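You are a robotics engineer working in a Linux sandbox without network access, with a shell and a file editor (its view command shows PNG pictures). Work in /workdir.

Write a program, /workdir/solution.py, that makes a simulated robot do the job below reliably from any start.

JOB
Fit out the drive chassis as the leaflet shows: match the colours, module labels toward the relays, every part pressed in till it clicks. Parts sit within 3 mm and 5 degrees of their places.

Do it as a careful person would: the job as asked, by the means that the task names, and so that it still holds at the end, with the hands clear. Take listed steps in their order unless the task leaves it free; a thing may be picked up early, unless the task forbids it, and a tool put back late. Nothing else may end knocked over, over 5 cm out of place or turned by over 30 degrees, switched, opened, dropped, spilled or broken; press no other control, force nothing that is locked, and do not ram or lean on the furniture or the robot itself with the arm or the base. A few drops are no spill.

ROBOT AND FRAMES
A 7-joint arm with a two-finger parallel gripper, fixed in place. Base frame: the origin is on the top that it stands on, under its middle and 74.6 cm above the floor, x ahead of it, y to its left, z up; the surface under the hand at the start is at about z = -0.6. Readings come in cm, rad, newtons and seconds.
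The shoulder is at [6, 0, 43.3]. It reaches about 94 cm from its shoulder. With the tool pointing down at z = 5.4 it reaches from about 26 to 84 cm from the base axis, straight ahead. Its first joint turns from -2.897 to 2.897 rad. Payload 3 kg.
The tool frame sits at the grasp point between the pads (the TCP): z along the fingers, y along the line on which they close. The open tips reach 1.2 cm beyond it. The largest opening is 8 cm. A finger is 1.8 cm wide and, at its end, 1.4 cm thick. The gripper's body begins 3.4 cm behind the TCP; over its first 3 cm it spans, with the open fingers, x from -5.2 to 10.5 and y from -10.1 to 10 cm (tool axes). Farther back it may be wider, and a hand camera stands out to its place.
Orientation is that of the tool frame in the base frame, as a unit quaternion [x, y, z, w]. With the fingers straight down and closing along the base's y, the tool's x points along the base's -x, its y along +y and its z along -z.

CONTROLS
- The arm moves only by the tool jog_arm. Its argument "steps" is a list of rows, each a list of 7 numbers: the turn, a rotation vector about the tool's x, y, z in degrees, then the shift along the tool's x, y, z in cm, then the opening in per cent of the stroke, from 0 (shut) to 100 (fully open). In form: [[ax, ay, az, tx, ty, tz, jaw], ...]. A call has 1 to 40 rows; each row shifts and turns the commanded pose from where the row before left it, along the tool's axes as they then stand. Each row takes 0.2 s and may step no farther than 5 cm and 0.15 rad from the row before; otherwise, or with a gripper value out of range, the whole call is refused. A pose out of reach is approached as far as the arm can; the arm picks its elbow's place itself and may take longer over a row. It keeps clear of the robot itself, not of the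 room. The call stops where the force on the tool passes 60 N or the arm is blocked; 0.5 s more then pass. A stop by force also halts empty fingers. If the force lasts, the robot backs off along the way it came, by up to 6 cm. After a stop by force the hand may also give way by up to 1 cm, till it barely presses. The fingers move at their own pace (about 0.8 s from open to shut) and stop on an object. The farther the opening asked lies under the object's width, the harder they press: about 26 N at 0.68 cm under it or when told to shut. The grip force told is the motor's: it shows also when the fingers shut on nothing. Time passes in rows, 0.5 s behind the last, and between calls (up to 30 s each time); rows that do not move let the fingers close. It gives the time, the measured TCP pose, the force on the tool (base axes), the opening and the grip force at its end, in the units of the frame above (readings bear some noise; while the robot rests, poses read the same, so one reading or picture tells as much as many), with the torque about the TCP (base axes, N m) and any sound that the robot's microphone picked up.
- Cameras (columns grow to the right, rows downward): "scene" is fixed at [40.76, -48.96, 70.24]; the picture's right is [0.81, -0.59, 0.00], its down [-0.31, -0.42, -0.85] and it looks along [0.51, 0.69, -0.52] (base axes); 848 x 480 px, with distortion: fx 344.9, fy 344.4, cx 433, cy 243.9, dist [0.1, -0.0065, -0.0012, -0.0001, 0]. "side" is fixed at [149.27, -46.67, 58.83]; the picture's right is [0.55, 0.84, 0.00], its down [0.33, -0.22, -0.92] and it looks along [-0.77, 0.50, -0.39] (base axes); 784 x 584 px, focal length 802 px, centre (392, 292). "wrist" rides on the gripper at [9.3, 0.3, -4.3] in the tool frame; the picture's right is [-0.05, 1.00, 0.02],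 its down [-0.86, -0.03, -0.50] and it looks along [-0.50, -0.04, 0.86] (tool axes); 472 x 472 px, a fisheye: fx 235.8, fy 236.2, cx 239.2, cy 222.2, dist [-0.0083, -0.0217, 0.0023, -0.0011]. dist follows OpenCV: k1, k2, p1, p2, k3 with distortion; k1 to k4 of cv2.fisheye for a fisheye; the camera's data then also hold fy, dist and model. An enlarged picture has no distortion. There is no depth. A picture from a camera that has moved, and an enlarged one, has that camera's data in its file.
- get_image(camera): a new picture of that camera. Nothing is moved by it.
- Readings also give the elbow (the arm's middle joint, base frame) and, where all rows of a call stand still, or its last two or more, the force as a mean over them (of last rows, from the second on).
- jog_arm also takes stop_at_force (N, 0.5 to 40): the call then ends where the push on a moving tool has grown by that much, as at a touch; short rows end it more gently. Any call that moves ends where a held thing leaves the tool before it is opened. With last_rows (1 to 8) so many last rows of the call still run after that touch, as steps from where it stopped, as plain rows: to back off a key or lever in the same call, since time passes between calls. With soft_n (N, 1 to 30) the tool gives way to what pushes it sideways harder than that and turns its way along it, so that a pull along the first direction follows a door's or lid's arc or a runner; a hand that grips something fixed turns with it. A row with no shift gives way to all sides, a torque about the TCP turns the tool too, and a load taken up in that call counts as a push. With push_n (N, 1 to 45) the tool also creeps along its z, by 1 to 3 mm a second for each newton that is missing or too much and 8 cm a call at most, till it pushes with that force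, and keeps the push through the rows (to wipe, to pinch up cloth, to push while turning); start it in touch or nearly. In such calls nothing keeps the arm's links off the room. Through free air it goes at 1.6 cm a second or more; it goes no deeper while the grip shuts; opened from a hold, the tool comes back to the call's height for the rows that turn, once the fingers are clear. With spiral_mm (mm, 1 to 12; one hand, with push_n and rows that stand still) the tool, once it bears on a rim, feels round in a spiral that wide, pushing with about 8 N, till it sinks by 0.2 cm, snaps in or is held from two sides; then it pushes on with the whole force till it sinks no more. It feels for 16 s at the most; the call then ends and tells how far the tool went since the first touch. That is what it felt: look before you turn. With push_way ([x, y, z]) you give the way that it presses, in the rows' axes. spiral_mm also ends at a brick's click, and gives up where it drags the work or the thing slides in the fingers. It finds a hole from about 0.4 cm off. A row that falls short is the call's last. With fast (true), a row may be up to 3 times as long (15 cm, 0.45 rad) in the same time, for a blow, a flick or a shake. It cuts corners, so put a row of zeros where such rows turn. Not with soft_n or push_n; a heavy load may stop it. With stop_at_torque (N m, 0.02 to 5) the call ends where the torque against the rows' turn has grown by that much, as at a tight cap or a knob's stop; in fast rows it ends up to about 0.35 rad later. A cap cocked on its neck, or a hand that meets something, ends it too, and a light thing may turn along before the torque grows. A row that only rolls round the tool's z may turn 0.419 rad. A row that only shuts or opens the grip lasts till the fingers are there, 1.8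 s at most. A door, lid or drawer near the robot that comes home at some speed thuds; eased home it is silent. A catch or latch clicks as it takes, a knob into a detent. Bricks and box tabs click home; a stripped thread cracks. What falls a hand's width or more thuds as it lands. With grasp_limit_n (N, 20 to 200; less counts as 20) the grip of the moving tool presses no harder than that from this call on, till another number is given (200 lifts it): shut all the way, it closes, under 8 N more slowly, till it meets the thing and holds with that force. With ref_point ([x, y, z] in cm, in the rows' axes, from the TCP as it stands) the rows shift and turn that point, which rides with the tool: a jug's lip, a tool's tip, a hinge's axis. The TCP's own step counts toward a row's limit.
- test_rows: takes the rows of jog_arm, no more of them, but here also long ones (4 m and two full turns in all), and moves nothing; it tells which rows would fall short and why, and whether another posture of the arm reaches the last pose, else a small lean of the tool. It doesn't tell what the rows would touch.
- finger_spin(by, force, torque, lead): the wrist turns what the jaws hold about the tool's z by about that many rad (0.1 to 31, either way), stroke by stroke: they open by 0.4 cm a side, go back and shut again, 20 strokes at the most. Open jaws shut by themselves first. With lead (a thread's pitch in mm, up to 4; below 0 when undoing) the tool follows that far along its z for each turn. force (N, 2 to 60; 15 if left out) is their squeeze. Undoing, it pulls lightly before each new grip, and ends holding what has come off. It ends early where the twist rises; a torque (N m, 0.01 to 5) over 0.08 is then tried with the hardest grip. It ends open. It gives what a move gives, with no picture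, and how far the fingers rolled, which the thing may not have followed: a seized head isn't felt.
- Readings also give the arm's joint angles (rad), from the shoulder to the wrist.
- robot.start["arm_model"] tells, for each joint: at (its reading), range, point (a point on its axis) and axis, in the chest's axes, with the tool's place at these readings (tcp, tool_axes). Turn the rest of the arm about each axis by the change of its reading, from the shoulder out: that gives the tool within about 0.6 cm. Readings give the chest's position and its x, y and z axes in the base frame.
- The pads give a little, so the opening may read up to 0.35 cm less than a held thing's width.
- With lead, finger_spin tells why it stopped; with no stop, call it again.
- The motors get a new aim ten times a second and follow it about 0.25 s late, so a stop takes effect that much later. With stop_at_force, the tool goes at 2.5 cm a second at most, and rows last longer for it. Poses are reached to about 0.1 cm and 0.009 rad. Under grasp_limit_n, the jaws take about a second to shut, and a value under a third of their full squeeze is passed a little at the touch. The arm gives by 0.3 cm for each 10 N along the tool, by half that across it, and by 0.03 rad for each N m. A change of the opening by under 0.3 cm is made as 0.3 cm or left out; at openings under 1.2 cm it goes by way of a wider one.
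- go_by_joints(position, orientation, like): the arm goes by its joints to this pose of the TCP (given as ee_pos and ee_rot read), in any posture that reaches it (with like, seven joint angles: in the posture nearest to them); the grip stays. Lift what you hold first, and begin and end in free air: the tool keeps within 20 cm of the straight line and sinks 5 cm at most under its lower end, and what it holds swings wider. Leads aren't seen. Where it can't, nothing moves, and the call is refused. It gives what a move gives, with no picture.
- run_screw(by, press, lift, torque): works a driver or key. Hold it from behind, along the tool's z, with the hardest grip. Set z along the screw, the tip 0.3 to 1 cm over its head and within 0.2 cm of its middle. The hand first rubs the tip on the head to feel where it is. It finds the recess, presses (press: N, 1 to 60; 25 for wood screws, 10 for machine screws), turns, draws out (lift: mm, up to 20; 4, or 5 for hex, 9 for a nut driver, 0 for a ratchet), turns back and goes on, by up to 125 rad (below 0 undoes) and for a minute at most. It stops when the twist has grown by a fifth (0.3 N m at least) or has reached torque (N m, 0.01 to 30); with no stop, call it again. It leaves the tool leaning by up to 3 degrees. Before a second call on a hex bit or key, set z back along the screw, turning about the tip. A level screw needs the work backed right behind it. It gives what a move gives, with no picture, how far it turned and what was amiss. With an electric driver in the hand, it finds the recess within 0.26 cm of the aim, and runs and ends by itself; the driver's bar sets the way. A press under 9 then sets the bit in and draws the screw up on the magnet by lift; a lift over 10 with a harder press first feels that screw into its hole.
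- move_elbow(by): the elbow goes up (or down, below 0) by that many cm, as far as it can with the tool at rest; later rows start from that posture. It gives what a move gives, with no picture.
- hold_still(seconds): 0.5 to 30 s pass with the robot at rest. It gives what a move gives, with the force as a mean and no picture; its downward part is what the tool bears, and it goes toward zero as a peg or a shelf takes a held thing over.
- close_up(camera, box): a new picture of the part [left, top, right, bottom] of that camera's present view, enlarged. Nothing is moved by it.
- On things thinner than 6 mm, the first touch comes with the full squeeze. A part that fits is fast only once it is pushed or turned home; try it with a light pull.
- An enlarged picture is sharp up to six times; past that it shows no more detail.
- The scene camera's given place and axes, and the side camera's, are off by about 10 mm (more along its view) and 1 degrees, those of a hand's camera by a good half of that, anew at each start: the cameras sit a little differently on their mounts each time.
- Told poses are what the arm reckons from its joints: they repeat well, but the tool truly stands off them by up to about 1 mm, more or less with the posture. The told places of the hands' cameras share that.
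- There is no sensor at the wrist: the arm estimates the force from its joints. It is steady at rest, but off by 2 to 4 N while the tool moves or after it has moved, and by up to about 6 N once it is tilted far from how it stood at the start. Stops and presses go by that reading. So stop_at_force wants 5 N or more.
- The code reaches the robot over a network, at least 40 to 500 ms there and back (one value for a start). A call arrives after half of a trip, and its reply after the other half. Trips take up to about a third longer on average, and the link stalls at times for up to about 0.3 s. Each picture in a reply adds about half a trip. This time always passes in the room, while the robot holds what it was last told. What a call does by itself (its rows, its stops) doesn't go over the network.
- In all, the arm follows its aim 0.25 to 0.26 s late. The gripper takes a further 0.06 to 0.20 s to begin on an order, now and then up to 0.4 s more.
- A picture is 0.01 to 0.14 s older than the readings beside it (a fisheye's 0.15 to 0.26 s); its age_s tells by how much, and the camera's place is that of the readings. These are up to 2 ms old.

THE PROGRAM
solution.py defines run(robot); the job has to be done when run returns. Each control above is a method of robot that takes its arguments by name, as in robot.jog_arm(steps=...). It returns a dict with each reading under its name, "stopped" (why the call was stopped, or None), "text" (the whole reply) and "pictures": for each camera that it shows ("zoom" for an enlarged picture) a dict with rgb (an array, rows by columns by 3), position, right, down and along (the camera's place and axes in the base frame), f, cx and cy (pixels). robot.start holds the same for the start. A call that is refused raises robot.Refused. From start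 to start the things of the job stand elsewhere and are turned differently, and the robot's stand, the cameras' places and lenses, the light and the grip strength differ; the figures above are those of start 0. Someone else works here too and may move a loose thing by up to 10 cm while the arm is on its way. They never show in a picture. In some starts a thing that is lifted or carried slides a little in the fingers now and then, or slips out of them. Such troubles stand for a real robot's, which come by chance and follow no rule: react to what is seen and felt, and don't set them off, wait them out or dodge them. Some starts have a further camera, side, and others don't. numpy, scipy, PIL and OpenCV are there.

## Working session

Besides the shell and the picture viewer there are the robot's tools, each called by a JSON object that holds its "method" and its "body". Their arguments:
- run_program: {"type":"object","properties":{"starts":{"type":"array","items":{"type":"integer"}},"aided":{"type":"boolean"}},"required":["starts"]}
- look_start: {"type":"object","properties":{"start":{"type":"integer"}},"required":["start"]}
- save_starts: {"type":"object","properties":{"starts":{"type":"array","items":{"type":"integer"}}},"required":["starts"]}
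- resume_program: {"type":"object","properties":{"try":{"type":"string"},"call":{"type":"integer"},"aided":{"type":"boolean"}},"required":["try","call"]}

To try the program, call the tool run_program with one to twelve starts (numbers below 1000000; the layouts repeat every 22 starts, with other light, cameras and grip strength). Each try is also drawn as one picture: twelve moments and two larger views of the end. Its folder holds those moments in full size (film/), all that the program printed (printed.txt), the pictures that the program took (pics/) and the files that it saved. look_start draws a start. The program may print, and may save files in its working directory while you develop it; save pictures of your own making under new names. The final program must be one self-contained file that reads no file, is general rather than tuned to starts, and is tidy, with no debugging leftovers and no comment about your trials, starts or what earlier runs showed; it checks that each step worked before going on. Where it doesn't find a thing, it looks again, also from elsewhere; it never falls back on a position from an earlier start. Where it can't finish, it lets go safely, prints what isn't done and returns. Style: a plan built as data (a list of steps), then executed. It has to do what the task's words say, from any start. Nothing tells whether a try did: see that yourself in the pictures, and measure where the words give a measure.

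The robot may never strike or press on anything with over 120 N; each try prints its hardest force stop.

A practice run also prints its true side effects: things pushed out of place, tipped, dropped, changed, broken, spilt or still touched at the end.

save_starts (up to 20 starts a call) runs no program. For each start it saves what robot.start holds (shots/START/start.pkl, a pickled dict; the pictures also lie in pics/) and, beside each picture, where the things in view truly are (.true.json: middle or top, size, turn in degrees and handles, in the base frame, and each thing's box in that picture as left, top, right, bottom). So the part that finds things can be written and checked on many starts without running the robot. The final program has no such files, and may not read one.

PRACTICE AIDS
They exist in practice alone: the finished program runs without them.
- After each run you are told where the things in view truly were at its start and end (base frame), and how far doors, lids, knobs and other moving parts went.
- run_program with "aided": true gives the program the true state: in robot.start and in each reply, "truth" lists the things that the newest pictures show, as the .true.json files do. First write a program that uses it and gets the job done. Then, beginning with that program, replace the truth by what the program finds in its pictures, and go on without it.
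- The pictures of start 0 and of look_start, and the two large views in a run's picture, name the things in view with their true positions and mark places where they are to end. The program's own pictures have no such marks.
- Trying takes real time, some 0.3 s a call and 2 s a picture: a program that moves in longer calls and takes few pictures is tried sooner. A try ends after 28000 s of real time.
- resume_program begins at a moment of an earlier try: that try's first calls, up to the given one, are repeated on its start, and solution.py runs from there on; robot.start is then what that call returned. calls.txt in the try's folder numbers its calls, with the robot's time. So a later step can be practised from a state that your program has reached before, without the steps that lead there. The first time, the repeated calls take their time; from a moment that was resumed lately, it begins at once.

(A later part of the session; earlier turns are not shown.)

```bash
cd /workdir/dev && cat src/80_planning.py
```

```text
# ---------------------------------------------------------------- choosing grips and places

PAD = np.array(list(itertools.product(np.linspace(-0.8, 0.8, 9), [0], np.linspace(-0.5, 1.1, 9))))
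PAD_MIDDLE, PAD_AREA = 0.3, 3.24
EXTRA_MOVE, AWKWARD, NO_GRIP = 3.0, 4.0, 16.0
OVERTRAVEL = 0.25
EASY_REACH = 55
TAKING, LEAVING = {1.6: 0, 1.0: 0.4, 0.6: 1.5}, {1.2: 0, 0.7: 0.2, 0.35: 1.0}


@dataclass
class Grips:
    """Ways to hold a part: tool poses in its frame, its width there, the opening to come with, the area held, costs."""
    tools: np.ndarray
    widths: np.ndarray
    openings: np.ndarray
    areas: np.ndarray
    costs: np.ndarray

    def __getitem__(self, chosen):
        return Grips(*(column[chosen] for column in vars(self).values()))

    def charged(self, extra):
        """These grips at a further cost, without those for which it is infinite."""
        return replace(self, costs=self.costs + extra)[np.isfinite(extra)]


def groups_of(rows):
    """The first of each kind of equal rows, and each row's kind."""
    _, first, kinds = np.unique(np.round(rows).astype(int), axis=0, return_index=True, return_inverse=True)
    return first, kinds


def leaning_axes(leans, step):
    """Tool axes that point down but for these pitches and rolls, turned all round in steps of so many degrees."""
    upright = with_up(-Z, np.arange(0, 360, step))
    return np.concatenate([upright @ turn(X * roll * DEG) @ turn(Y * pitch * DEG) for pitch, roll in leans])


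def grips_across(shape, axis):
    """Tool poses that close along this axis of the part, from all round it; its width there; the areas held."""
    solids = shape.solids
    high, low = solids.reach(axis).max(), -solids.reach(-axis).max()
    across = np.arange(-6, 7) * 0.16 * (shape.high[0] + 0.5)
    along = np.arange(-3, 4) * 0.46 * np.sqrt(shape.high[2])
    spots = [([0], along[2:5], along[1:]), (across, [0], along[1:]), (across, along[3:5], [0])][axis.argmax()]
    first = with_up(axis, [0])[0, 0]
    axes = np.concatenate([turn(np.outer(np.arange(0, 360, 7.5) * DEG, axis))
                           @ np.column_stack([np.cross(way, first), way, first]) for way in (axis, -axis)])
    middles = np.array(list(itertools.product(*spots)))[:, None] + (high + low) / 2 * axis
    tools = pose(axes, middles - PAD_MIDDLE * axes[:, :, 2]).reshape(-1, 4, 4)
    tools = tools[room_for(hand_boxes(high - low)[6:], tools, solids).min(1) > 0.3]

    pads = (PAD @ tools[:, :3, :3].transpose(0, 2, 1) + tools[:, None, :3, 3]).reshape(-1, 3)
    areas = PAD_AREA
    for way in (axis, -axis):
        faces = [solids[i] for i in np.flatnonzero(solids.reach(way) > solids.reach(way).max() - 0.17)]
        touched = [face.distances(pads + np.outer((face.poses[0, :3, 3] - pads) @ axis, axis))[0] < 0 for face in faces]
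        areas = np.minimum(areas, PAD_AREA * np.any(touched, 0).reshape(len(tools), -1).mean(1))
    return tools[areas > 0.2], high - low, areas[areas > 0.2]


@cache
def grips_for(shape, kind):
    """Grips on a part's opposite faces. Those from top to foot hold poorly and are a last resort."""
    sets = [grips_across(shape, axis) for axis in (X, Y, Z)]
    if kind == "battery":
        tools, width, areas = sets[0]
        centred = np.abs(tools[:, 1, 3] + PAD_MIDDLE * tools[:, 1, 2]) < 0.1
        sets[:2] = [(spin @ tools, width, (1 + centred) * areas) for spin in pose(with_up(Z, range(0, 180, 15)))]
    tools, widths, areas = zip(*sets)
    tools, widths, areas = np.concatenate(tools), np.repeat(widths, [len(a) for a in areas]), np.concatenate(areas)
    lever = np.linalg.norm(tools[:, :3, 3] + PAD_MIDDLE * tools[:, :3, 2], axis=1)
    return Grips(tools, widths, widths + 1.0, areas, 1.2 / areas + 0.2 * lever + AWKWARD * np.abs(tools[:, 2, 1]))


def tightness(tools, openings, obstacles, boxes=slice(None)):
    """A cost for how close the hand comes to the obstacles, infinite where it would touch them."""
    costs, fingers = np.zeros(len(tools)), (np.arange(len(hand_boxes(0).poses)) < 6)[boxes]
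    for opening in np.unique(openings):
        chosen = openings == opening
        spare = room_for(hand_boxes(opening)[boxes], tools[chosen], obstacles, 1.6) - np.where(fingers, 0.08, 0.2)
        costs[chosen] = np.where(spare < 0, np.inf, 2 * np.exp(-spare.clip(0) / np.where(fingers, 0.12, 0.35))).max(1)
    return costs


def best_openings(tools, widths, margins, obstacles):
    """How far to open the fingers at each of these poses, and what their tightness costs."""
    openings, costs = widths + 0.0, np.full(len(tools), np.inf)
    for margin, extra in margins.items():
        chosen = np.flatnonzero(costs > extra)
        tried = np.minimum(widths[chosen] + margin, Arm.STROKE)
        cost = tightness(tools[chosen], tried, obstacles) + extra
        better = cost <= costs[chosen]
        openings[chosen[better]], costs[chosen[better]] = tried[better], cost[better]
    return openings, costs


@dataclass
class Goal:
    """Poses that a part may be put in, and what it costs to finish from each. A holder has a hole for it."""
    poses: np.ndarray
    costs: np.ndarray
    floor: float
    holder: Thing = None


@dataclass
class Move:
    cost: float
    grip: Grips
    T: np.ndarray
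    holder: Thing


class Planner:
    """Plans the next move of a part: into its seat, else to stand it up, else to lay it where it can be stood up."""

    def __init__(self, bench, part, shunned=(), without=()):
        self.bench, self.part, self.shunned = bench, part, shunned
        overhang = [bench.leaflet.boxes()[0].moved(pose(at=-depth * Z)) for depth in (4, 8, 12)]
        self.things, self.table = sum(overhang, bench.things(part, *without)), slab(bench.table)
        self.grips = grips_for(part.shape, part.kind)

    def effort(self, tools):
        """The arm's cost for each of these tool poses, infinite where it can't come down to them."""
        return self.bench.arm.model.postures(tools, self.things + self.table, lift=10)[1]

    def strain(self, tools):
        """The effort for many poses, which similar ones share; more near poses that have failed."""
        if not len(tools):
            return np.zeros(0)
        stretch = np.maximum(np.linalg.norm(tools[:, :3, 3] - self.bench.arm.model.shoulder, axis=1) - 82, 0) ** 2 / 5
        first, kinds = groups_of(np.c_[20 * tools[:, :3, 1], 20 * tools[:, :3, 2], stretch])
        costs = self.effort(tools[first])[kinds]
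        for T in self.shunned:
            turned = 3 - dot(tools[:, :3, :3], T[:3, :3]).sum(1)
            costs += 4 * np.exp(-8 * turned - np.linalg.norm(tools[:, :3, 3] - T[:3, 3], axis=1) / 5)
        return costs

    def face_up(self, direction):
        """The part's direction that points up when it rests on the face most nearly opposite to this one."""
        face = nearest_face(direction)
        return unit(face + abs(face[0]) * SLOPE_WHEN_LYING.get(self.part.kind, 0) * Z)

    def picks(self, more=Boxes()):
        """The grips with which the part can be taken from where it is, even with more things about."""
        T, grips = self.part.T, self.grips
        grips = grips[grips.tools[:, :3, 2] @ T[2, :3] < -0.45]
        grips = grips.charged(tightness(T @ grips.tools, grips.openings, self.table))
        openings, costs = best_openings(T @ grips.tools, grips.widths, TAKING, self.things + more)
        grips = replace(grips, openings=openings).charged(costs)
        tools = T @ grips.tools
        grips = grips.charged(self.strain(tools) + 1 + tools[:, 2, 2])
        return grips[grips.costs < NO_GRIP]

    def askew_pick(self):
        """The best grip that isn't square to the part's faces, so that it turns as the fingers shut; or None."""
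        T, boxes = self.part.T, self.part.boxes()
        axes = leaning_axes(itertools.product((0, -8, 8, -16, 16, -28, 28, -40, -52), (0, -15, 15)), 7.5)
        closing, middle = axes[:, :, 1], boxes.poses[0, :3, 3]
        square = np.abs(closing @ T[:3, :3])
        ends = np.array([(boxes.reach(way).max(), -boxes.reach(-way).max()) for way in closing])
        centred = middle + (ends.mean(1) - closing @ middle)[:, None] * closing - PAD_MIDDLE * axes[:, :, 2]
        sets = [(pose(axes, centred + rise * Z + aside * np.cross(closing, Z)), np.round(ends @ (1, -1), 1),
                 30 * (1 - square.max(1)) + 2 * square[:, 2] + 2 * rise + 2 * abs(aside) + 1 + axes[:, 2, 2])
                for rise in np.arange(0, boxes.reach(Z).max() - middle[2] + 0.45, 0.25) for aside in (0, -0.6, 0.6)]
        tools, widths, costs = (np.concatenate(column) for column in zip(*sets))
        grips = Grips(inverse(T) @ tools, widths, widths, 0 * widths, costs)
        grips = grips[np.isfinite(tightness(tools, 0 * widths, self.things + self.table, slice(6, None)))]
        obstacles = self.things + self.table + boxes.grown(-0.1)
        openings, costs = best_openings(T @ grips.tools, grips.widths, TAKING, obstacles)
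        grips = replace(grips, openings=openings).charged(costs)
        grips = grips.charged(self.strain(T @ grips.tools))
        return grips[grips.costs.argmin()] if len(grips.costs) else None

    def price(self, grips, goal):
        """The cost of each grip at each pose of the goal. Only the likelier grips are worked out."""
        prices = np.full((len(grips.costs), len(goal.poses)), np.inf)
        tools = goal.poses[0] @ grips.tools
        likely = np.flatnonzero(tools[:, 2, 2] < -0.45)
        tools, openings = tools[likely], grips.widths[likely] + 0.9
        floor = slab(goal.floor)
        overhanging = 1 + tightness(tools, openings, floor, slice(8)) + tightness(tools, openings, self.table)
        guess = grips.costs[likely] + np.minimum(tightness(tools, openings, floor), overhanging)
        kinds = groups_of(np.c_[20 * tools[:, :3, 1], 20 * tools[:, :3, 2]])[1]
        for kind in np.unique(kinds):
            guess[kinds == kind] += 0.3 * guess[kinds == kind].argsort().argsort()
        likely = likely[guess.argsort()[:min(400 // len(goal.poses), np.isfinite(guess).sum())]]

        tools = (goal.poses @ grips.tools[likely, None]).reshape(-1, 4, 4)
        widths = np.repeat(grips.widths[likely], len(goal.poses))
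        costs = best_openings(tools, widths, LEAVING, self.things + self.table)[1]
        costs[np.isfinite(costs)] += self.strain(tools[np.isfinite(costs)])
        prices[likely] = costs.reshape(-1, len(goal.poses)) + grips.costs[likely, None] + goal.costs
        return prices

    def free_spots(self, count):
        """Roomy points on the mat and on the trays' tops, well within reach, and their costs."""
        bench, radius = self.bench, np.linalg.norm(self.part.shape.high[1:])
        cells = MAP_CELLS[::3, ::3][bench.from_edge[::3, ::3] > 10]
        points = np.c_[cells, np.full(len(cells), bench.table)]
        room = sum((thing.boxes() for thing in bench.trays), Boxes()).distances(points + Z).min(0) - radius
        for tray in bench.trays:
            local = apply(inverse(tray.T), points)[:, :2] / bench.scale
            slots = np.array(TRAY_SLOTS[tray.kind])
            from_slots = (np.abs(local[:, None] - slots[:, :2]) - slots[:, 2:] / 2).max(2).min(1)
            on_top = (np.abs(local) < np.array([10, 13]) - radius).all(1) & (from_slots > min(radius, 3))
            points[on_top, 2], room[on_top] = bench.table + tray.shape.high[2], np.inf
        others = bench.things(self.part, *bench.trays)
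        room = np.minimum(room, others.distances(points + Z).min(0) - radius)
        tall = (others + bench.planned()).distances(points + 8 * Z).min(0)
        overhead = (ROBOT_STAND + bench.leaflet.boxes()).distances(points + 12 * Z).min(0)
        costs = (((np.linalg.norm(cells - bench.arm.model.shoulder[:2], axis=1) - EASY_REACH) / 13) ** 2
                 + 3 * np.exp(-tall / 7) + 4 * np.exp(-overhead / 12) + 4 * np.exp(-room / 2)
                 + 0.012 * np.linalg.norm(points - self.part.T[:3, 3], axis=1)
                 + 0.012 * np.linalg.norm(points - bench.chassis.T[:3, 3], axis=1) + np.where(room > 2.5, 0, np.inf))
        for _ in range(count):
            best = costs.argmin()
            if np.isfinite(costs[best]):
                yield points[best], costs[best]
                costs[np.linalg.norm(points - points[best], axis=1) < 9] = np.inf

    def rests(self, up):
        """Goals on free flat spots, with this direction of the part pointing up."""
        height, turns = self.part.shape.solids.reach(-up).max(), with_up(up, range(0, 360, 30))
        return [Goal(pose(turns, point + height * Z), np.full(len(turns), cost), point[2])
                for point, cost in self.free_spots(3)]

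    def stands(self):
        """Goals in which the part stands. A fuse's blade is too thin for that without a slot."""
        if self.part.kind != "fuse":
            return self.rests(Z)
        bench, goals = self.bench, []
        tray, others = bench.trays[1], bench.things(self.part, *bench.fixtures)
        for x, y, width, _ in NARROW_SLOTS:
            poses = self.part.poses_in(tray.T, (x, y, TRAY_TOP + FUSE_SHOULDER))
            cost = 0.5 / width + 3 * np.exp(-bench.planned().distances(poses[:1, :3, 3]).min() / 7)
            if others.distances(poses[:1, :3, 3]).min() > 1.6:
                goals.append(Goal(poses, np.full(2, cost), bench.table + tray.shape.high[2], tray))
        return goals

    def leading_to(self, goals, next_goals, grips):
        """The goals, charged with the cost of going on from them to the next goals by these grips."""
        if not goals or not next_goals:
            return []
        grips = grips[grips.tools[:, :3, 2] @ goals[0].poses[0, 2, :3] < -0.45]
        grips = grips[np.isfinite(tightness(goals[0].poses[0] @ grips.tools, grips.openings, slab(goals[0].floor)))]
        onward = np.min([self.price(grips, goal).min(1) for goal in next_goals], 0)
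        grips = grips.charged(onward - grips.costs + EXTRA_MOVE)
        return [replace(goal, costs=self.price(grips, goal).min(0, initial=np.inf)) for goal in goals]

    def for_seating(self, grips):
        """The grips that can push the part home: from above, best on its broad sides and over its foot."""
        foot = (0, MODULE_FOOT_Y * (self.part.kind == "module"))
        lean, aside = 1 + grips.tools[:, 2, 2], np.linalg.norm(grips.tools[:, :2, 3] - foot, axis=1)
        endwise = np.abs(grips.tools[:, 1, 1]) * (self.part.kind != "battery")
        costs = 20 * lean + aside + 2.5 * endwise + 2 / grips.areas - 2 / PAD_AREA
        return grips.charged(np.where(lean < 0.16, costs, np.inf))

    def stages(self, grips, seating):
        """Yields the grips and goals for one move, each stage a move farther from the seat than the last."""
        part, seat, firm = self.part, self.part.seats(), self.grips[self.grips.costs < AWKWARD]
        rim = seat[0, 2, 3] + part.shape.low[2] + FOOT_LENGTH[part.kind] * self.bench.scale
        seat = [Goal(shifted(seat, -OVERTRAVEL * Z), np.zeros(len(seat)), rim, part.holder)]
        if seating:
            yield self.for_seating(grips), seat
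        stands = self.leading_to(self.stands(), seat, self.for_seating(firm))
        yield grips, stands
        up = part.T[2, :3]
        yield grips, [goal for side in (X, -X) if side @ up > -0.5
                      for goal in self.leading_to(self.rests(self.face_up(side)), stands, firm)]
        yield grips, [replace(goal, costs=goal.costs + 10 * EXTRA_MOVE) for goal in self.rests(self.face_up(up))]

    def best_move(self, grips, goal):
        """The cheapest move to the goal with one of these grips."""
        part, prices = self.part, self.price(grips, goal)
        grip, place = np.unravel_index(prices.argsort(axis=None)[:40], prices.shape)
        efforts = self.effort(part.T @ grips.tools[grip]) + self.effort(goal.poses[place] @ grips.tools[grip])
        costs = np.where(np.isfinite(efforts), prices[grip, place], np.inf)
        T = shifted(goal.poses[place[costs.argmin()]], OVERTRAVEL * Z * (goal.holder is part.holder))
        return Move(costs.min(), grips[grip[costs.argmin()]], T, goal.holder)

    def choose(self, grips, seating=True):
        """The best move with one of these grips, or None."""
        moves, best = [], None
        for usable, goals in self.stages(grips, seating) if len(grips.costs) else ():
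            moves += [self.best_move(usable, goal) for goal in goals if len(usable.costs)]
            best = min((move for move in moves if move.cost < np.inf), key=lambda move: move.cost, default=None)
            ideal = min((goal.costs.min() for goal in goals), default=0) + grips.costs.min()
            if best and best.cost < ideal + 2 * EXTRA_MOVE:
                break
        return best

    def refuge(self, grip):
        """The nearest pose at which the hand, turned as it is, sets the held part on a free spot; or None."""
        tool, middle = self.part.T @ grip.tools, self.part.T[:3, 3]
        part_depth = self.part.boxes().reach(-Z).max() + middle[2]
        hand_depth = hand_boxes(grip.openings).moved(tool).reach(-Z).max() + middle[2] + 0.3
        for point, _ in sorted(self.free_spots(5), key=lambda spot: np.linalg.norm(spot[0] - middle)):
            goal = shifted(tool[None], point - middle + max(part_depth, hand_depth) * Z)
            cost = tightness(goal, grip.openings[None], self.things) + self.effort(goal)
            if hand_depth < part_depth + 2 and np.isfinite(cost[0]):
                return goal[0]
        return None

    def touches(self):
        """Tool poses that put the shut fingertips on top of the part, and their costs.

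        On a small part they bear with their whole end or with one corner; an edge laid across it can catch.
        """
        part, boxes = self.part, self.part.boxes()
        middle, normal = boxes.poses[0, :3, 3], part.T[:3, :3] @ nearest_face(part.T[2, :3])
        axes = leaning_axes([(0, 0), *itertools.product((-20, 20, -40, -55), (-12, 0, 12))], 15)
        slopes = (normal @ axes)[:, :2]
        corners = np.sign(slopes) * (np.abs(slopes) > 0.13)
        usable = corners.all(1) | ~corners.any(1) | (part.kind == "module")
        lowest = dot(axes, np.c_[corners * (-0.9, -1.3), np.full(len(axes), 1.2)][:, None])[usable]
        axes, tools, costs = axes[usable], [], []
        leaning = (2.4 if part.kind == "module" else 7.0) * np.hypot(*axes[:, 2, :2].T)
        for aside in [0 * X] + [0.4 * part.shape.high[1] * heading(angle * DEG) for angle in range(0, 360, 60)]:
            depth = boxes.first_hit(middle + aside + 9 * Z, -Z[None])[0]
            if depth < 10:
                point = middle + aside + (9 - depth) * Z
                tools += list(pose(axes, point - lowest))
                costs += list(leaning + 1.5 * aside.any() + 3 * (boxes.reach(Z).max() - point[2]))
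        tools = np.reshape(tools, (-1, 4, 4))
        costs = costs + tightness(tools, np.zeros(len(tools)), self.things + self.table)
        return tools[np.isfinite(costs)], costs[np.isfinite(costs)] + self.strain(tools[np.isfinite(costs)])

    def floors(self, points):
        """The height of what is under each of these points, seen from far above."""
        eye = self.part.T[:3, 3] + 2000 * Z
        return eye[2] + (self.things + self.table).first_hit(eye, points - eye) * (points - eye)[:, 2]

    def rests_on(self, thing):
        return room_for(self.part.shape.solids, shifted(self.part.T, -0.6 * Z), thing.boxes()).min() < -0.1

    def slides(self):
        """Straight ways along which the part can slide, also up onto a tray that it is propped on.

        Gives them, the part's flat poses at their ends, and the room round it there: none where it can't lie flat.
        """
        bench, part, up = self.bench, self.part, self.face_up(self.part.T[2, :3])
        solids, normal = part.shape.solids, part.T[:3, :3] @ up
        flat = nudged(part.T, np.r_[np.cross(normal, Z), (solids.reach(-up).max() - part.T[2, 3]) * Z])
        ways = np.array([np.outer(np.arange(0, 13, 0.5), heading(angle * DEG)) for angle in range(0, 360, 10)])

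        def free_from(T):
            room = room_for(solids, shifted(T, ways + 0.3 * Z), self.things).min(2)
            return np.minimum.accumulate(room, 1) > min(0.2, room[0, 0] - 0.06)

        free = free_from(part.T)
        on_smooth_side = abs(up[0]) > 0.9 and part.T[2, 2] > -0.1
        if on_smooth_side and normal[2] < 0.98 and any(self.rests_on(tray) for tray in bench.trays):
            uphill = unit(ways) @ unit(normal * (1, 1, 0)) < -0.75
            free |= uphill & free_from(shifted(flat, (bench.table + TRAY_TOP * bench.scale) * Z))
        ways = ways[:, 3::3][free[:, 3::3]]
        floors = np.array([self.floors(part.T[:3, 3] + ways + 0.6 * part.shape.high[1] * side)
                           for side in (X, Y, -X, -Y)])
        ends = shifted(flat, ways + np.outer(floors.max(0), Z))
        return ways, ends, room_for(solids, shifted(ends, 0.3 * Z), self.things).min(1) * (np.ptp(floors, axis=0) < 0.3)

    def awkwardness(self, ends, room):
        """Roughly how hard the part is to take at each of these flat poses."""
        part, places, grips = self.part, ends[:, :3, 3], self.grips
        grips = grips[(grips.costs < AWKWARD) & (grips.tools[:, :3, 2] @ self.face_up(part.T[2, :3]) < -0.85)]
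        grips = grips[np.argsort(grips.costs)]
        grips = grips[groups_of(np.c_[2 * grips.tools[:, :3, 1], 3 * grips.tools[:, :3, 2]])[0]]
        tools = (shifted(ends, Z)[:, None] @ grips.tools).reshape(-1, 4, 4)
        taking = tightness(tools, np.tile(np.minimum(grips.widths + 2.4, 9), len(ends)), self.things.grown(0.4))
        taking = taking.reshape(len(ends), len(grips.costs)).min(1, initial=NO_GRIP)
        reach, before = (np.abs(np.linalg.norm((at - self.bench.arm.model.shoulder)[..., :2], axis=-1) - EASY_REACH)
                         for at in (places, part.T[:3, 3]))
        reach[reach > max(24, before - 3)] = np.inf
        return (np.where((room > 0.1) & (reach < 24), taking, NO_GRIP) + 2 * np.exp(-room.clip(0) / 1.5)
                + 3 * np.exp(-self.things.distances(places + 7 * Z).min(0) / 8) + 0.5 * np.maximum(reach - 21, 0))

    def drag(self, worst, former_places=()):
        """The best pose and way for dragging the part under the fingertips, or None if that costs more than worst."""
        (tools, costs), (ways, ends, room), best = self.touches(), self.slides(), None
        tools, costs = tools[np.isfinite(costs)], costs[np.isfinite(costs)]
        rolling = NO_GRIP * (self.part.kind == "battery")
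        at_ends = self.awkwardness(ends, room) + 0.12 * np.linalg.norm(ways, axis=1) + rolling
        for place in former_places:
            at_ends += 0.5 + 6 * np.exp(-np.linalg.norm(ends[:, :2, 3] - place[:2], axis=1) / 2)
        for i in at_ends.argsort()[:40]:
            if at_ends[i] + 0.5 * costs.min(initial=np.inf) < worst:
                steps = np.linspace(0, ways[i], int(np.linalg.norm(ways[i])) + 2)[1:]
                total = costs + np.max([tightness(shifted(tools, step), 0 * costs, self.things) for step in steps], 0)
                total[np.isfinite(total)] += self.strain(shifted(tools[np.isfinite(total)], ways[i]))
                if at_ends[i] + 0.5 * total.min() < worst:
                    worst, best = at_ends[i] + 0.5 * total.min(), (tools[total.argmin()], ways[i])
        return best

    def blocker(self):
        """The nearest loose part without which this one could be taken, at once or after a drag; or None."""
        def distance(other):
            return gap(other.T, self.part.T)[0]

        loose = sorted((other for other in self.bench.parts if other is not self.part and other.T is not None
                        and not other.seated and distance(other) < 16), key=distance)
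        for gone in [[other] for other in loose] + [loose] * (len(loose) > 1):
            freed = Planner(self.bench, self.part, without=gone)
            if len(freed.picks().costs) or freed.drag(NO_GRIP):
                return gone[0]
        return None

    def in_the_way(self):
        """Whether the part touches the chassis, or would be hard to take once the modules stand beside it."""
        part, planned = self.part, self.bench.planned()
        return self.rests_on(self.bench.chassis) or (room_for(part.shape.solids, part.T, planned, 10.0).min() < 10
                                                     and self.picks(planned).costs.min(initial=np.inf) > AWKWARD)
```

```bash
cd /workdir/dev && cat src/40_arm.py && grep -n "tray" src/20_shapes.py src/70_scene.py src/50_fixtures.py
```

```text
# ---------------------------------------------------------------- the arm

STRAIGHTEST_ELBOW, FARTHEST_LEFT = 0.6, 1.95
GRIP_FORCE = 25


class Setback(Exception):
    """A step didn't go as planned; the scene has to be looked at again."""


class Refusal(Setback):
    """The robot turned a move down."""


class Kinematics:
    """Forward and inverse kinematics, for many postures at a time."""

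    def __init__(self, start):
        model = start["arm_model"]
        chest = pose(np.array(start["chest axes"]).T, start["chest position"])
        self.zero = np.array(model["at"])
        self.low, self.high = np.array(model["range"]).T
        self.points = apply(chest, model["point"])
        self.axes = unit(np.array(model["axis"]) @ chest[:3, :3].T)
        self.tool = chest @ pose(np.array(model["tool_axes"]).T, model["tcp"])
        self.shoulder = self.points[1]

    def forward(self, q):
        """Tool poses, and a point on each joint's axis and its direction."""
        T, points, axes = pose(at=np.zeros((len(q), 3))), [], []
        for point, axis, angle in zip(self.points, self.axes, (q - self.zero).T):
            points.append(T[:, :3, :3] @ point + T[:, :3, 3])
            axes.append(T[:, :3, :3] @ axis)
            K, angle = np.cross(np.eye(3), axis), angle[:, None, None]
            R = np.eye(3) + np.sin(angle) * K + (1 - np.cos(angle)) * (K @ K)
            T = T @ pose(R, point - R @ point)
        return T @ self.tool, np.stack(points, 1), np.stack(axes, 1)

    def jacobian(self, q):
        T, points, axes = self.forward(q)
        return T, np.concatenate([np.cross(axes, T[:, None, :3, 3] - points) / 30, axes], 2).transpose(0, 2, 1)

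    def crowding(self, q):
        """How far each joint is into the last 0.6 rad of its range, with a sign."""
        return np.maximum(q - self.high + 0.6, 0) + np.minimum(q - self.low - 0.6, 0)

    def solve(self, targets, q, easing=14):
        """Postures for the targets, from the seeds q, and which of them reach."""
        q = np.array(np.broadcast_to(q, (len(targets), 7)))
        low, high = self.low + 0.1, self.high - 0.1
        low[3], high[0] = STRAIGHTEST_ELBOW, FARTHEST_LEFT
        for step in range(easing + 10):
            T, J = self.jacobian(q)
            if step > easing:
                J *= ((low < q) & (q < high))[:, None]
            error = np.c_[(targets[:, :3, 3] - T[:, :3, 3]) / 30,
                          turn_vector(targets[:, :3, :3] @ T[:, :3, :3].transpose(0, 2, 1))]
            ease = -(q * (0, 0, 0.35, 0, 0.08, 0, 0) + self.crowding(q))[..., None] * (step < easing)
            Jt = J.transpose(0, 2, 1)
            damping = np.eye(6) * (3e-3 if step < easing else 5e-4)
            change = (Jt @ np.linalg.solve(J @ Jt + damping, error[..., None] - J @ ease) + ease)[..., 0]
            q = np.clip(q + change / np.maximum(1, np.abs(change).max(1, keepdims=True) / 0.6), low, high)
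        return q, np.linalg.norm(error, axis=1) < 3e-3

    def strain(self, q):
        """A cost for postures that are twisted, near a joint's end or nearly singular."""
        weakest = np.linalg.svd(self.jacobian(q)[1], compute_uv=False)[:, -1]
        return (0.6 * np.abs(q[:, 2]) + 0.3 * np.abs(q[:, 4]) + 5 * (self.crowding(q) ** 2).sum(1)
                + 8 * np.maximum(0.22 - weakest, 0))

    def seeds(self, targets):
        """Six postures to start from for each target."""
        way = targets[:, :3, 3] - 15 * targets[:, :3, 2] - self.shoulder
        wrists = [(0, 0.4), (0, -2.2), (1.3, -0.8), (1.3, -2.8), (-1.3, 1.2), (-1.3, -1.2)]
        q = np.array([[(0, 0.5, 0, 2.0, roll, 0.8, spin) for roll, spin in wrists]] * len(targets))
        q[:, :, 0] = np.arctan2(way[:, 1], way[:, 0])[:, None]
        return q

    def link_room(self, q, obstacles):
        """How far the elbow, forearm and wrist stay from the obstacles."""
        _, points, axes = self.forward(q)
        elbow, wrist, along, across = points[:, 3], points[:, 5], axes[:, 4], axes[:, 5]
        balls = [(elbow, 9.0), (wrist, 5.5), (wrist + 7.5 * across, 6.0), (wrist + 8 * across - 8 * along, 4.5),
                 (wrist + 5 * across - 16 * along, 5.0), (wrist - 23 * along, 6.5), (wrist - 32 * along, 7.0)]
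        return np.min([obstacles.distances(at).min(0) - radius for at, radius in balls], axis=0)

    def postures(self, targets, obstacles, near=None, lift=0.0):
        """The easiest posture for each target from which the tool can rise by lift, and its cost: infinite if none."""
        seeds = self.seeds(targets)
        count = seeds.shape[1]
        targets = np.repeat(targets, count, 0)
        q, reached = self.solve(targets, seeds.reshape(-1, 7))
        if lift and reached.any():
            reached[reached.copy()] = self.solve(shifted(targets[reached], lift * Z), q[reached], 3)[1]
        cost = self.strain(q) + (0 if near is None else 0.05 * np.abs(q - near).sum(1))
        cost = np.where(reached & (self.link_room(q, obstacles) > 1.0), cost, np.inf).reshape(-1, count)
        return q.reshape(-1, count, 7)[np.arange(len(cost)), cost.argmin(1)], cost.min(1)

    def halfway(self, a, b):
        """A posture between these two, at their mean height, with the line on which the fingers close level."""
        A, T, B = self.forward(np.linspace(a, b, 3))[0]
        levelling = np.arcsin(T[2, 1].clip(-1, 1)) * unit(np.cross(Z, T[:3, 1]))
        return self.solve(nudged(T, np.r_[levelling, ((A + B) / 2 - T)[2, 3] * Z])[None], (a + b) / 2, 0)[0][0]

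    def level_way(self, a, b, splits=3):
        """Postures that lead from a to b with that line kept nearly level."""
        slopes = np.abs(self.forward(np.linspace(a, b, 9))[0][:, 2, 1])
        if splits == 0 or slopes.max() < max(slopes[0], slopes[-1]) + 0.12:
            return [b]
        middle = self.halfway(a, b)
        return self.level_way(a, middle, splits - 1) + self.level_way(middle, b, splits - 1)


def room_for(boxes, tools, obstacles, enough=3.0):
    """The clearance of each box that rides on the tool, for each of the tool's poses."""
    return obstacles.clearance(tools[..., None, :, :] @ boxes.poses, boxes.halves, enough)


class Arm:
    """Moves the robot and takes its wrist pictures."""

    STROKE = 8.0

    def __init__(self, robot):
        self.robot = robot
        self.model = Kinematics(robot.start)
        self.opening = self.STROKE
        self.load = Boxes()
        self.clicked = False
        self.mount_error, self.joint_errors = np.eye(4), np.zeros(7)
        self.read(robot.start)
        self.aim = self.tool
        self.lens = View(robot.start["pictures"]["wrist"], self.joints)
        self.told_mount = inverse(self.tool) @ self.lens.told

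    @property
    def mount(self):
        return self.told_mount @ self.mount_error

    @property
    def holding(self):
        return self.opening == 0 and self.width > 0.3

    def deviation(self, q):
        """What turns a told pose into the true one, in this posture."""
        true, told = self.model.forward(np.array([q + self.joint_errors, q]))[0]
        return true @ inverse(told)

    def correct(self, views):
        for view in views:
            view.camera = self.deviation(view.joints) @ view.told @ self.mount_error

    def read(self, reply):
        self.joints = np.array(reply["joint angles"])
        self.tool = self.deviation(self.joints) @ pose(Rotation.from_quat(reply["ee_rot"]).as_matrix(), reply["ee_pos"])
        self.width = reply["grip_width"]
        self.force = np.array(reply["force"])

    def command(self, name, goal, **arguments):
        """Sends a moving call. Gives why it was stopped, if it was."""
        try:
            reply = getattr(self.robot, name)(**arguments)
        except self.robot.Refused as refusal:
            raise Refusal(f"a move was refused: {refusal}") from None
        self.read(reply)
        for sound in re.findall(r"\b(snap|click|pop)", " ".join(re.findall("heard:.*", reply["text"]))):
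            self.clicked = sound != "pop"
        self.aim = self.tool if reply["stopped"] or goal is None else goal
        return reply["stopped"]

    def jog(self, goal, pace=1.5, **options):
        """A straight move of the commanded pose, at pace cm a row."""
        spin, way = turn_vector(self.aim[:3, :3].T @ goal[:3, :3]), goal[:3, 3] - self.aim[:3, 3]
        count = min(40, int(max(np.linalg.norm(way) / pace, np.linalg.norm(spin) / 0.1)) + 1)
        rows = [[*(spin / count / DEG), *(way / count @ self.aim[:3, :3] @ turn(spin * i / count)),
                 100 * self.opening / self.STROKE] for i in range(count)]
        return self.command("jog_arm", goal, steps=np.array(rows).tolist(), **options)

    def glide(self, goal, pace, **options):
        """A straight move that isn't to be stopped."""
        if why := self.jog(goal, pace, **options):
            raise Setback(why)

    def grip(self, opening):
        self.opening = float(np.clip(opening, 0, self.STROKE))
        self.jog(self.aim, grasp_limit_n=GRIP_FORCE)

    def settle(self):
        self.command("hold_still", self.aim, seconds=0.5)

    def route(self, goal, q, obstacles):
        """Postures that lead to q clear of the obstacles, or None.

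        A part is carried level: should it come loose, it then drops clear instead of wedging and shooting out.
        """
        riders = hand_boxes(max(self.width, self.opening)) + self.load

        def room(postures):
            tools = self.model.forward(postures)[0]
            return np.minimum(room_for(riders, tools, obstacles).min(1), self.model.link_room(postures, obstacles))

        ends = np.array([self.joints, q])
        at_ends = room(ends)

        def clear(a, b):
            postures = np.linspace(a, b, int(np.abs(a - b).max() / 0.025) + 2)
            from_ends = np.abs(postures[:, None] - ends).max(2)
            return (room(postures) > np.minimum(1.5, (at_ends - 0.15 + 2 * from_ends).min(1))).all()

        def by_way_of(*stops):
            legs = zip((self.joints, *stops), (*stops, q))
            stops = [posture for a, b in legs for posture in (self.model.level_way(a, b) if self.holding else [b])]
            return stops if all(clear(a, b) for a, b in zip([self.joints] + stops, stops)) else None

        def raised(T, posture, height, outward):
            away = unit((T[:3, 3] - self.model.shoulder) * (1, 1, 0))
            target = shifted(T, Z * max(0, height - T[2, 3]) + outward * away)
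            found, reached = self.model.solve(target[None], posture, 3)
            return found[0] if reached[0] else posture

        if way := by_way_of():
            return way
        top = max(self.tool[2, 3], goal[2, 3])
        for rise, outward in ((1, 0), (3, 0), (6, 0), (11, 0), (11, 8), (18, 5), (26, 5), (36, 5), (36, -6)):
            first, last = raised(self.tool, self.joints, top + rise, outward), raised(goal, q, top + rise, outward)
            middle = self.model.halfway(first, last)
            middle = raised(self.model.forward(middle[None])[0][0], middle, top + rise, outward)
            for stops in ([last], [first], [first, last], [first, middle, last]):
                if way := by_way_of(*stops):
                    return way
        return None

    def travel(self, goal, obstacles, q=None):
        """Goes by the joints to the goal. Tells whether there was a way."""
        if q is None:
            found, cost = self.model.postures(goal[None], obstacles, self.joints)
            if np.isinf(cost[0]) or room_for(hand_boxes(self.width) + self.load, goal, obstacles).min() < 1.0:
                return False
            q = found[0]
        stops = self.route(goal, q, obstacles)
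        try:
            for posture in stops or ():
                self.swing(posture, goal if posture is q else None)
        except Refusal:
            return False
        return stops is not None

    def swing(self, q, goal=None, longest=1.5):
        """A move by the joints, in legs short enough for the arm to take the direct way."""
        postures = np.linspace(self.joints, q, int(np.abs(q - self.joints).max() / longest) + 2)[1:]
        tools = self.model.forward(postures)[0]
        if goal is not None:
            tools[-1] = goal
        for T, posture in zip(tools, postures):
            told = inverse(self.deviation(posture)) @ T
            try:
                why = self.command("go_by_joints", T, position=told[:3, 3].tolist(), like=posture.tolist(),
                                   orientation=Rotation.from_matrix(told[:3, :3]).as_quat().tolist())
            except Refusal:
                if longest < 0.3:
                    raise
                why = self.swing(posture, T, longest / 2.5)
            if why:
                raise Setback(why)

    def develop(self, picture):
        view = View(picture, self.joints)
        self.correct([view])
        view.hand = hand_boxes(self.width + 0.4)[:7].moved(self.tool).grown(0.1)
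        return view

    def wide_view(self):
        return self.develop(self.robot.get_image(camera="wrist")["pictures"]["wrist"])

    def close_view(self, point, radius):
        """An enlarged picture of what lies within the radius of the point."""
        lens = self.lens
        lens.camera = self.tool @ self.mount
        half = max(30, lens.focal[0] * np.arctan2(radius, np.linalg.norm(point - lens.eye)))
        half = min(half, 0.55 * lens.focal[0])
        off = lens.project(point) - lens.centre
        while np.linalg.norm(np.abs(off) + half) > 0.92 * lens.focal[0]:
            off *= 0.95
        box = np.clip([lens.centre + off - half, lens.centre + off + half], 0, lens.size)
        reply = self.robot.close_up(camera="wrist", box=[int(v) for v in box.ravel()])
        return self.develop(reply["pictures"]["zoom"])

    def facing_down(self, point, yaw=0.0, pitch=0.0, roll=0.0):
        """Tool axes over the point; at zero degrees the camera is on the robot's side."""
        inward = turn(Z * yaw * DEG) @ unit((self.model.shoulder - point) * (1, 1, 0))
        return np.column_stack([inward, np.cross(inward, Z), -Z]) @ turn(X * roll * DEG) @ turn(Y * pitch * DEG)

    def with_camera_at(self, eye, axes):
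        return pose(axes, eye - axes @ self.mount[:3, 3])


src/20_shapes.py:16:    "module tray": [(x, y, 1.12, 3.73) for x in (-4.2, 4.2) for y in (-5.4, 7.0)],
src/20_shapes.py:17:    "plug tray": NARROW_SLOTS + [(x, y, 1.52, 2.13) for x, y in ((-6, -1.5), (6, -1.5), (-6, 7))],
src/20_shapes.py:48:def tray_shape(scale, name):
src/70_scene.py:21:        self.leaflet, self.chassis, *self.trays = self.fixtures
src/70_scene.py:36:        for tray in self.trays:
src/70_scene.py:37:            tray.shape = tray_shape(self.scale, tray.kind)
src/70_scene.py:107:        raise Setback("the chassis, a tray or the leaflet wasn't found")
src/70_scene.py:122:        if agreement < (0.75 if holder in self.trays else 0.5):
src/70_scene.py:134:        for tray in self.trays:
src/70_scene.py:135:            slide(tray, fit_pose(tray.shape, tray.T, views, self.things(tray), (1.2, *REACHES[:4]), LEVEL)[0])
src/70_scene.py:199:        """Fits the chassis or a tray anew to three pictures of it, and gives them."""
src/70_scene.py:206:    def follow_trays(self, point):
src/70_scene.py:207:        """Looks whether a tray beside this point was pushed."""
src/70_scene.py:209:            for tray in self.trays:
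src/70_scene.py:210:                if tray.boxes().distances(point[None]).min() < 5:
src/70_scene.py:211:                    self.look_over(tray)
src/70_scene.py:229:        tray = self.colours_at(apply(self.trays[0].T, 0.4 * grid + TRAY_TOP * Z), self.things())
src/70_scene.py:230:        self.palette = Palette(*(np.median(colours, 0) for colours in (paper, mat, tray)))
src/70_scene.py:250:        screens = ROBOT_STAND + self.trays[0].boxes() + self.trays[1].boxes()
src/70_scene.py:380:            self.follow_trays(lost_at)
src/50_fixtures.py:1:# ---------------------------------------------------------------- finding the chassis, the trays and the leaflet
```

```bash
cd /workdir/dev && sed -n 10,60p src/20_shapes.py; sed -n 1,225p src/70_scene.py
```

```text
MODULE_LABELS = [(x, -0.9, 3.4) for x in MODULE_X]
FUSE_LABELS = [(x, -7.3, 2.2) for x in FUSE_X]
LABELS = MODULE_LABELS + FUSE_LABELS + [(x, -7.3, 2.0) for x in RELAY_X] + [(BATTERY_X, -7.3, 2.4)]
NARROW_SLOTS = ([(x, 7.0, 0.52, 2.53) for x in (-1.0, 3.5)]
                + [(x, y, 1.12, 2.53) for x, y in ((-6, -9), (0, -9), (6, -9), (0, -1.5))])
TRAY_SLOTS = {
    "module tray": [(x, y, 1.12, 3.73) for x in (-4.2, 4.2) for y in (-5.4, 7.0)],
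    "plug tray": NARROW_SLOTS + [(x, y, 1.52, 2.13) for x, y in ((-6, -1.5), (6, -1.5), (-6, 7))],
}
LEAFLET_FACE = pose(turn(X * 60 * DEG), (0, 0, 0.5))
ROBOT_STAND = Boxes(pose(at=[(-4, 0, 3), (3, 0, 30)]), [(19.5, 22.5, 7.5), (10, 12, 22)])


def chassis_shape(scale):
    shape = Shape(scale, 0.4)
    shape.solid(24, 17.6, (0, 1.4))
    shape.box(23, 16.6, (1.4, BOARD_TOP), joined=[-Z])
    for x, y, width in LABELS:
        shape.patch(span(x, width), span(y, 1.12), level(BOARD_TOP))
    for x in MODULE_X:
        shape.box(span(x, 2.2), span(MODULE_Y, 6.56), (BOARD_TOP, 2.6), joined=[-Z, Y, -Y])
        shape.patch(span(x, 1.26), span(MODULE_Y + MODULE_FOOT_Y, 3.84), level(2.6))
        for end in (-1, 1):
            lip, wall, back = MODULE_Y + end * np.array([2.6, 3.28, 3.6])
            shape.box(span(x, 3.32), (wall, back), (BOARD_TOP, 4.55), joined=[-Z, Z, -end * Y])
            for side in (-1, 1):
                shape.box(span(x + side * 1.51, 0.3), (lip, wall), (BOARD_TOP, 4.55),
                          joined=[-Z, Z, end * Y, -side * X])
    sockets = [(x, 2.4, 3.0, 1.66, 2.26, 2.48) for x in RELAY_X] + [(x, 1.4, 3.4, 0.65, 2.65, 2.68) for x in FUSE_X]
    for x, width, length, hole_width, hole_length, top in sockets:
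        shape.box(span(x, width), span(FRONT_Y, length), (BOARD_TOP, top), joined=[-Z])
        shape.patch(span(x, hole_width), span(FRONT_Y, hole_length), level(top))
    shape.solid(span(BATTERY_X, 2.2), span(FRONT_Y, 2.2), (BOARD_TOP, 2.72))
    for radius in (0.91, 1.23):
        shape.ring(BATTERY_X, FRONT_Y, 2.72, radius)
    return shape.done()


def tray_shape(scale, name):
    shape = Shape(scale, 0.4)
    shape.box(20, 26, (0, TRAY_TOP), joined=[-Z])
    for x, y, width, length in TRAY_SLOTS[name]:
        shape.patch(span(x, width), span(y, length), level(TRAY_TOP))
    return shape.done()


def leaflet_shape():
    shape = Shape(1.0, 1.0)
    corners = apply(LEAFLET_FACE, [(-21, 0, 0), (21, 0, 0), (21, 30, 0), (-21, 30, 0)])
    for a, b in zip(corners, np.roll(corners, 1, 0)):
        shape.line(a, b, LEAFLET_FACE[:3, 2], LEAFLET_FACE[:3, 2])
# ---------------------------------------------------------------- what is known of the bench

# Stations to look from: the camera's bearing and distance from the shoulder, and the hand's yaw and pitch.
SURVEY = ([(bearing, 46, 0, 25) for bearing in (-10, 22, 54, 86)]
          + [(bearing, 58, 180, 34) for bearing in (74, 44, 14, -16)])
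WIDER_SURVEY = [(bearing, 44, 90, 10) for bearing in (-45, -10, 25, 60, 95)]
REACHES = (0.8, 0.55, 0.4, 0.25, 0.15, 0.1, 0.07)


def slab(top):
    return Boxes(pose(at=(0, 0, top - 20)), (300, 300, 20))


class Bench:
    """Finds the fixtures and chooses places to look from."""

    def __init__(self, arm):
        self.arm = arm
        self.scale = 0.965
        self.fixtures = [Thing(kind, kind, seated=True) for kind in ("leaflet", "chassis", *TRAY_SLOTS)]
        self.leaflet, self.chassis, *self.trays = self.fixtures
        self.parts = []
        self.overview = []
        self.palette = None
        self.maps = {}
        self.from_edge = None
        self.resize(1.0)

    @property
    def table(self):
        return self.leaflet.T[2, 3]

    def resize(self, factor):
        self.scale *= factor
        self.leaflet.shape, self.chassis.shape = leaflet_shape(), chassis_shape(self.scale)
        for tray in self.trays:
            tray.shape = tray_shape(self.scale, tray.kind)

    def things(self, *left_out):
        return sum((thing.boxes() for thing in self.fixtures + self.parts
                    if thing.T is not None and thing not in left_out), ROBOT_STAND)

    def obstacles(self, *left_out):
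        return self.things(*left_out) + slab(self.table)

    def planned(self):
        """The room that the modules take up once they and their plugs are in."""
        block = Shape(self.scale, 1.0)
        block.solid(2 * MODULE_X[-1] + 2.6, span(MODULE_Y, 6.4), (0, 8.0))
        block.solid(2 * MODULE_X[-1] + 1.6, span(MODULE_Y + PLUG_ON_MODULE[1], 3.2), (0, 9.9))
        return block.solids.moved(self.chassis.T)

    def go_to_station(self, bearing, radius, yaw, pitch):
        """Takes the camera to a place high above the bench. Tells whether it got there."""
        arm, known = self.arm, all(thing.T is not None for thing in self.fixtures)
        obstacles = self.things() + slab(self.table + 10) if known else ROBOT_STAND + slab(29)
        eye = arm.model.shoulder * (1, 1, 0) + radius * heading(bearing * DEG) + 52 * Z
        return arm.travel(arm.with_camera_at(eye, arm.facing_down(eye, yaw, pitch)), obstacles)

    def sweep(self, stations):
        """Pictures of the whole bench from these stations."""
        arm, views = self.arm, []
        for station in stations:
            foot, way = arm.model.shoulder * (1, 1, 0), heading(station[0] * DEG)
            if self.go_to_station(*station):
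                arm.settle()
                views += [arm.wide_view(), arm.close_view(foot + 40 * way, 20), arm.close_view(foot + 70 * way, 25)]
        return views

    def search_fixtures(self, views, features):
        """The fixtures' rough poses."""
        def fits(thing, guesses, screens):
            return [fit_pose(thing.shape, T, views, screens, (1.0, 0.7, 0.5), LEVEL) for T in guesses]

        def merit(choice):
            overlaps = sum(gap(A, B)[0] < 15 for (A, _), (B, _) in itertools.combinations(choice, 2))
            return sum(agreement for _, agreement in choice) - overlaps

        leaflet = max(fits(self.leaflet, locate_leaflet(features), ROBOT_STAND), key=lambda fit: fit[1])[0]
        tall = ROBOT_STAND + self.leaflet.shape.solids.moved(leaflet)
        options = [fits(thing, locate(thing.shape, views, tall), tall) for thing in self.fixtures[1:]]
        return [leaflet] + [T for T, _ in max(itertools.product(*options), key=merit)]

    def place_fixtures(self, views):
        """Calibrates the camera on the views and finds the fixtures in them. Tells whether all are there."""
        arm = self.arm
        arm.mount_error, features = triangulate(views)
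        arm.joint_errors = np.zeros(7)
        arm.correct(views)
        found = self.search_fixtures(views, features)
        table = np.median([T[2, 3] for T in found[1:]])
        for thing, T in zip(self.fixtures, found):
            thing.T = shifted(T, (table - T[2, 3]) * Z)
        for reach in np.geomspace(1.6, 0.08, 22):
            self.resize(adjust(self.fixtures, views, arm, reach))
        return all(self.agreement(thing, views) > 0.7 for thing in self.fixtures)

    def agreement(self, thing, views):
        return fit_pose(thing.shape, thing.T, views, self.things(thing), (0.5,), LEVEL)[1]

    def find_fixtures(self):
        self.arm.jog(shifted(self.arm.aim, Z * max(0, 42 - self.arm.tool[2, 3])), 4)
        for stations in (SURVEY, WIDER_SURVEY):
            self.overview += self.sweep(stations)
            if self.place_fixtures(self.overview) and self.place_fixtures(self.overview + self.chassis_views()):
                return self.learn_palette()
        raise Setback("the chassis, a tray or the leaflet wasn't found")

    def relocate(self, holder, T):
        """Gives a thing a new pose, and moves along what is seated in it. Gives the change."""
        change, carried = T @ inverse(holder.T), [holder]
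        for thing in carried:
            thing.T = change @ thing.T
            carried += [part for part in self.parts if part.seated and part.holder is thing]
        return change

    def refit(self, holder, views, held=None):
        """Fits a level thing anew, near where it was. Gives the change of its pose."""
        screens = self.things(holder, held).near(holder.T[:3, 3], 30)
        fits = [fit_pose(holder.shape, holder.T, views, screens, REACHES[first:], LEVEL) for first in (4, 2, 0)]
        T, agreement = max(fits, key=lambda fit: fit[1])
        if agreement < (0.75 if holder in self.trays else 0.5):
            raise Setback(f"the {holder.name} isn't where it was")
        return self.relocate(holder, T)

    def follow_fixtures(self, views):
        """Follows fixtures that views of the whole bench show at a new place."""
        def slide(thing, T):
            self.relocate(thing, shifted(T, (thing.T - T)[2, 3] * Z))

        if any(self.agreement(thing, views) < 0.7 for thing in self.fixtures):
            for thing, T in zip(self.fixtures, self.search_fixtures(views, triangulate(views)[1])):
                slide(thing, T)
        for tray in self.trays:
            slide(tray, fit_pose(tray.shape, tray.T, views, self.things(tray), (1.2, *REACHES[:4]), LEVEL)[0])

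    def resurvey(self, stations):
        """Looks over the whole bench again. Follows fixtures that were moved, and forgets parts that are gone."""
        views = self.sweep(stations)
        if stations is SURVEY:
            self.follow_fixtures(views)
        for part in self.parts:
            if part.T is not None and not part.seated:
                rgb, shares = body_colours(part.shape, part.T, views, self.things(part))
                if shares @ self.palette.likeness(part.colour, rgb) < 0.15:
                    part.T = None
        self.map_colours(views)

    def viewpoints(self, point, distance, leans):
        """Tool poses from which the camera sees the point, and the directions from the point to it."""
        arm = self.arm
        sights = np.array([Z] + [unit(Z + slope * heading(angle * DEG))
                                 for slope in (0.35, 0.7) for angle in range(0, 360, 30)])
        rivals = [part for part in self.parts if part.T is not None and np.linalg.norm(part.T[:3, 3] - point) < 1.5]
        sights = sights[(self.things(*rivals).first_hit(point, sights) > distance) | (sights[:, 2] == 1)]
        axes = np.array([arm.facing_down(point, yaw, *lean) for yaw in range(0, 360, 45) for lean in leans])
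        sight, axis = (index.ravel() for index in np.indices((len(sights), len(axes))))
        looking = -(sights[sight, None] @ axes[axis])[:, 0]
        clear = (looking @ arm.mount[:3, 2] > np.cos(33 * DEG)) & (looking[:, 0] > -0.55)
        return arm.with_camera_at(point + distance * sights[sight[clear]], axes[axis[clear]]), sights[sight[clear]]

    def visit(self, tools, costs):
        """Takes the arm to the cheapest of these poses above the work that it can reach. Gives its index, or None."""
        arm, obstacles = self.arm, self.things() + slab(self.table + 8)
        roomy = np.flatnonzero(room_for(hand_boxes(arm.width) + arm.load, tools, obstacles).min(1) > 1.5)
        order = roomy[np.argsort(costs[roomy])]
        for chosen in np.split(order, range(40, len(order), 40)) if len(order) else ():
            postures, strain = arm.model.postures(tools[chosen], obstacles, arm.joints)
            for i in np.argsort(costs[chosen] + strain)[:min(3, np.isfinite(strain).sum())]:
                if arm.travel(tools[chosen[i]], obstacles, postures[i]):
                    arm.settle()
                    return chosen[i]
        return None

    def chassis_views(self):
        """Looks at the chassis with the hand turned and leant in many ways, which fixes the calibration."""
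        middle = apply(self.chassis.T, 5 * Z)
        tools, _ = self.viewpoints(middle, 21, [(0, 0), (-30, 0), (40, 0), (0, 35), (0, -35)])
        costs, views = np.zeros(len(tools)), []
        for _ in range(8):
            if (visited := self.visit(tools, costs)) is None:
                break
            costs += 4 * np.exp(dot(tools[:, :3, :3], tools[visited, :3, :3]).sum(1) - 3)
            views.append(self.arm.close_view(apply(self.chassis.T, 2 * Z), 11))
        return views

    def look_round(self, point, radius):
        """Yields close pictures of a place: from above, then from well separated directions."""
        arm = self.arm
        tools, sights = self.viewpoints(point, 20, [(0, 0), (-25, 0), (25, 0), (45, 0)])
        costs = 0.3 * (3 - dot(tools[:, :3, :3], arm.tool[:3, :3]).sum(1)) + 3 * (1 + tools[:, 2, 2])
        for steepness in itertools.chain([-20], itertools.repeat(3)):
            if (visited := self.visit(tools, costs + steepness * sights[:, 2])) is None:
                return
            costs += 8 * np.exp(8 * (sights @ sights[visited] - 1))
            yield arm.close_view(point, radius)

    def look_over(self, fixture):
        """Fits the chassis or a tray anew to three pictures of it, and gives them."""
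        views = list(itertools.islice(self.look_round(apply(fixture.T, 5 * Z), 12), 3))
        if not views:
            raise Setback(f"the {fixture.name} can't be looked at")
        self.refit(fixture, views)
        return views

    def follow_trays(self, point):
        """Looks whether a tray beside this point was pushed."""
        try:
            for tray in self.trays:
                if tray.boxes().distances(point[None]).min() < 5:
                    self.look_over(tray)
        except Setback:
            self.resurvey(SURVEY)

    def colours_at(self, points, screens):
        """What the overview shows at these points, wherever it sees them."""
        found = []
        for view in self.overview:
            pixels = view.project(points)
            seen = view.shows(pixels) & ((screens + view.hand).first_hit(view.eye, points - view.eye) > 0.995)
            found.append(sample(view.rgb, pixels[seen]))
        return np.concatenate(found)

    def learn_palette(self):
        grid = np.array(list(itertools.product(np.arange(-20, 21), np.arange(-14, 15), [0])))
```

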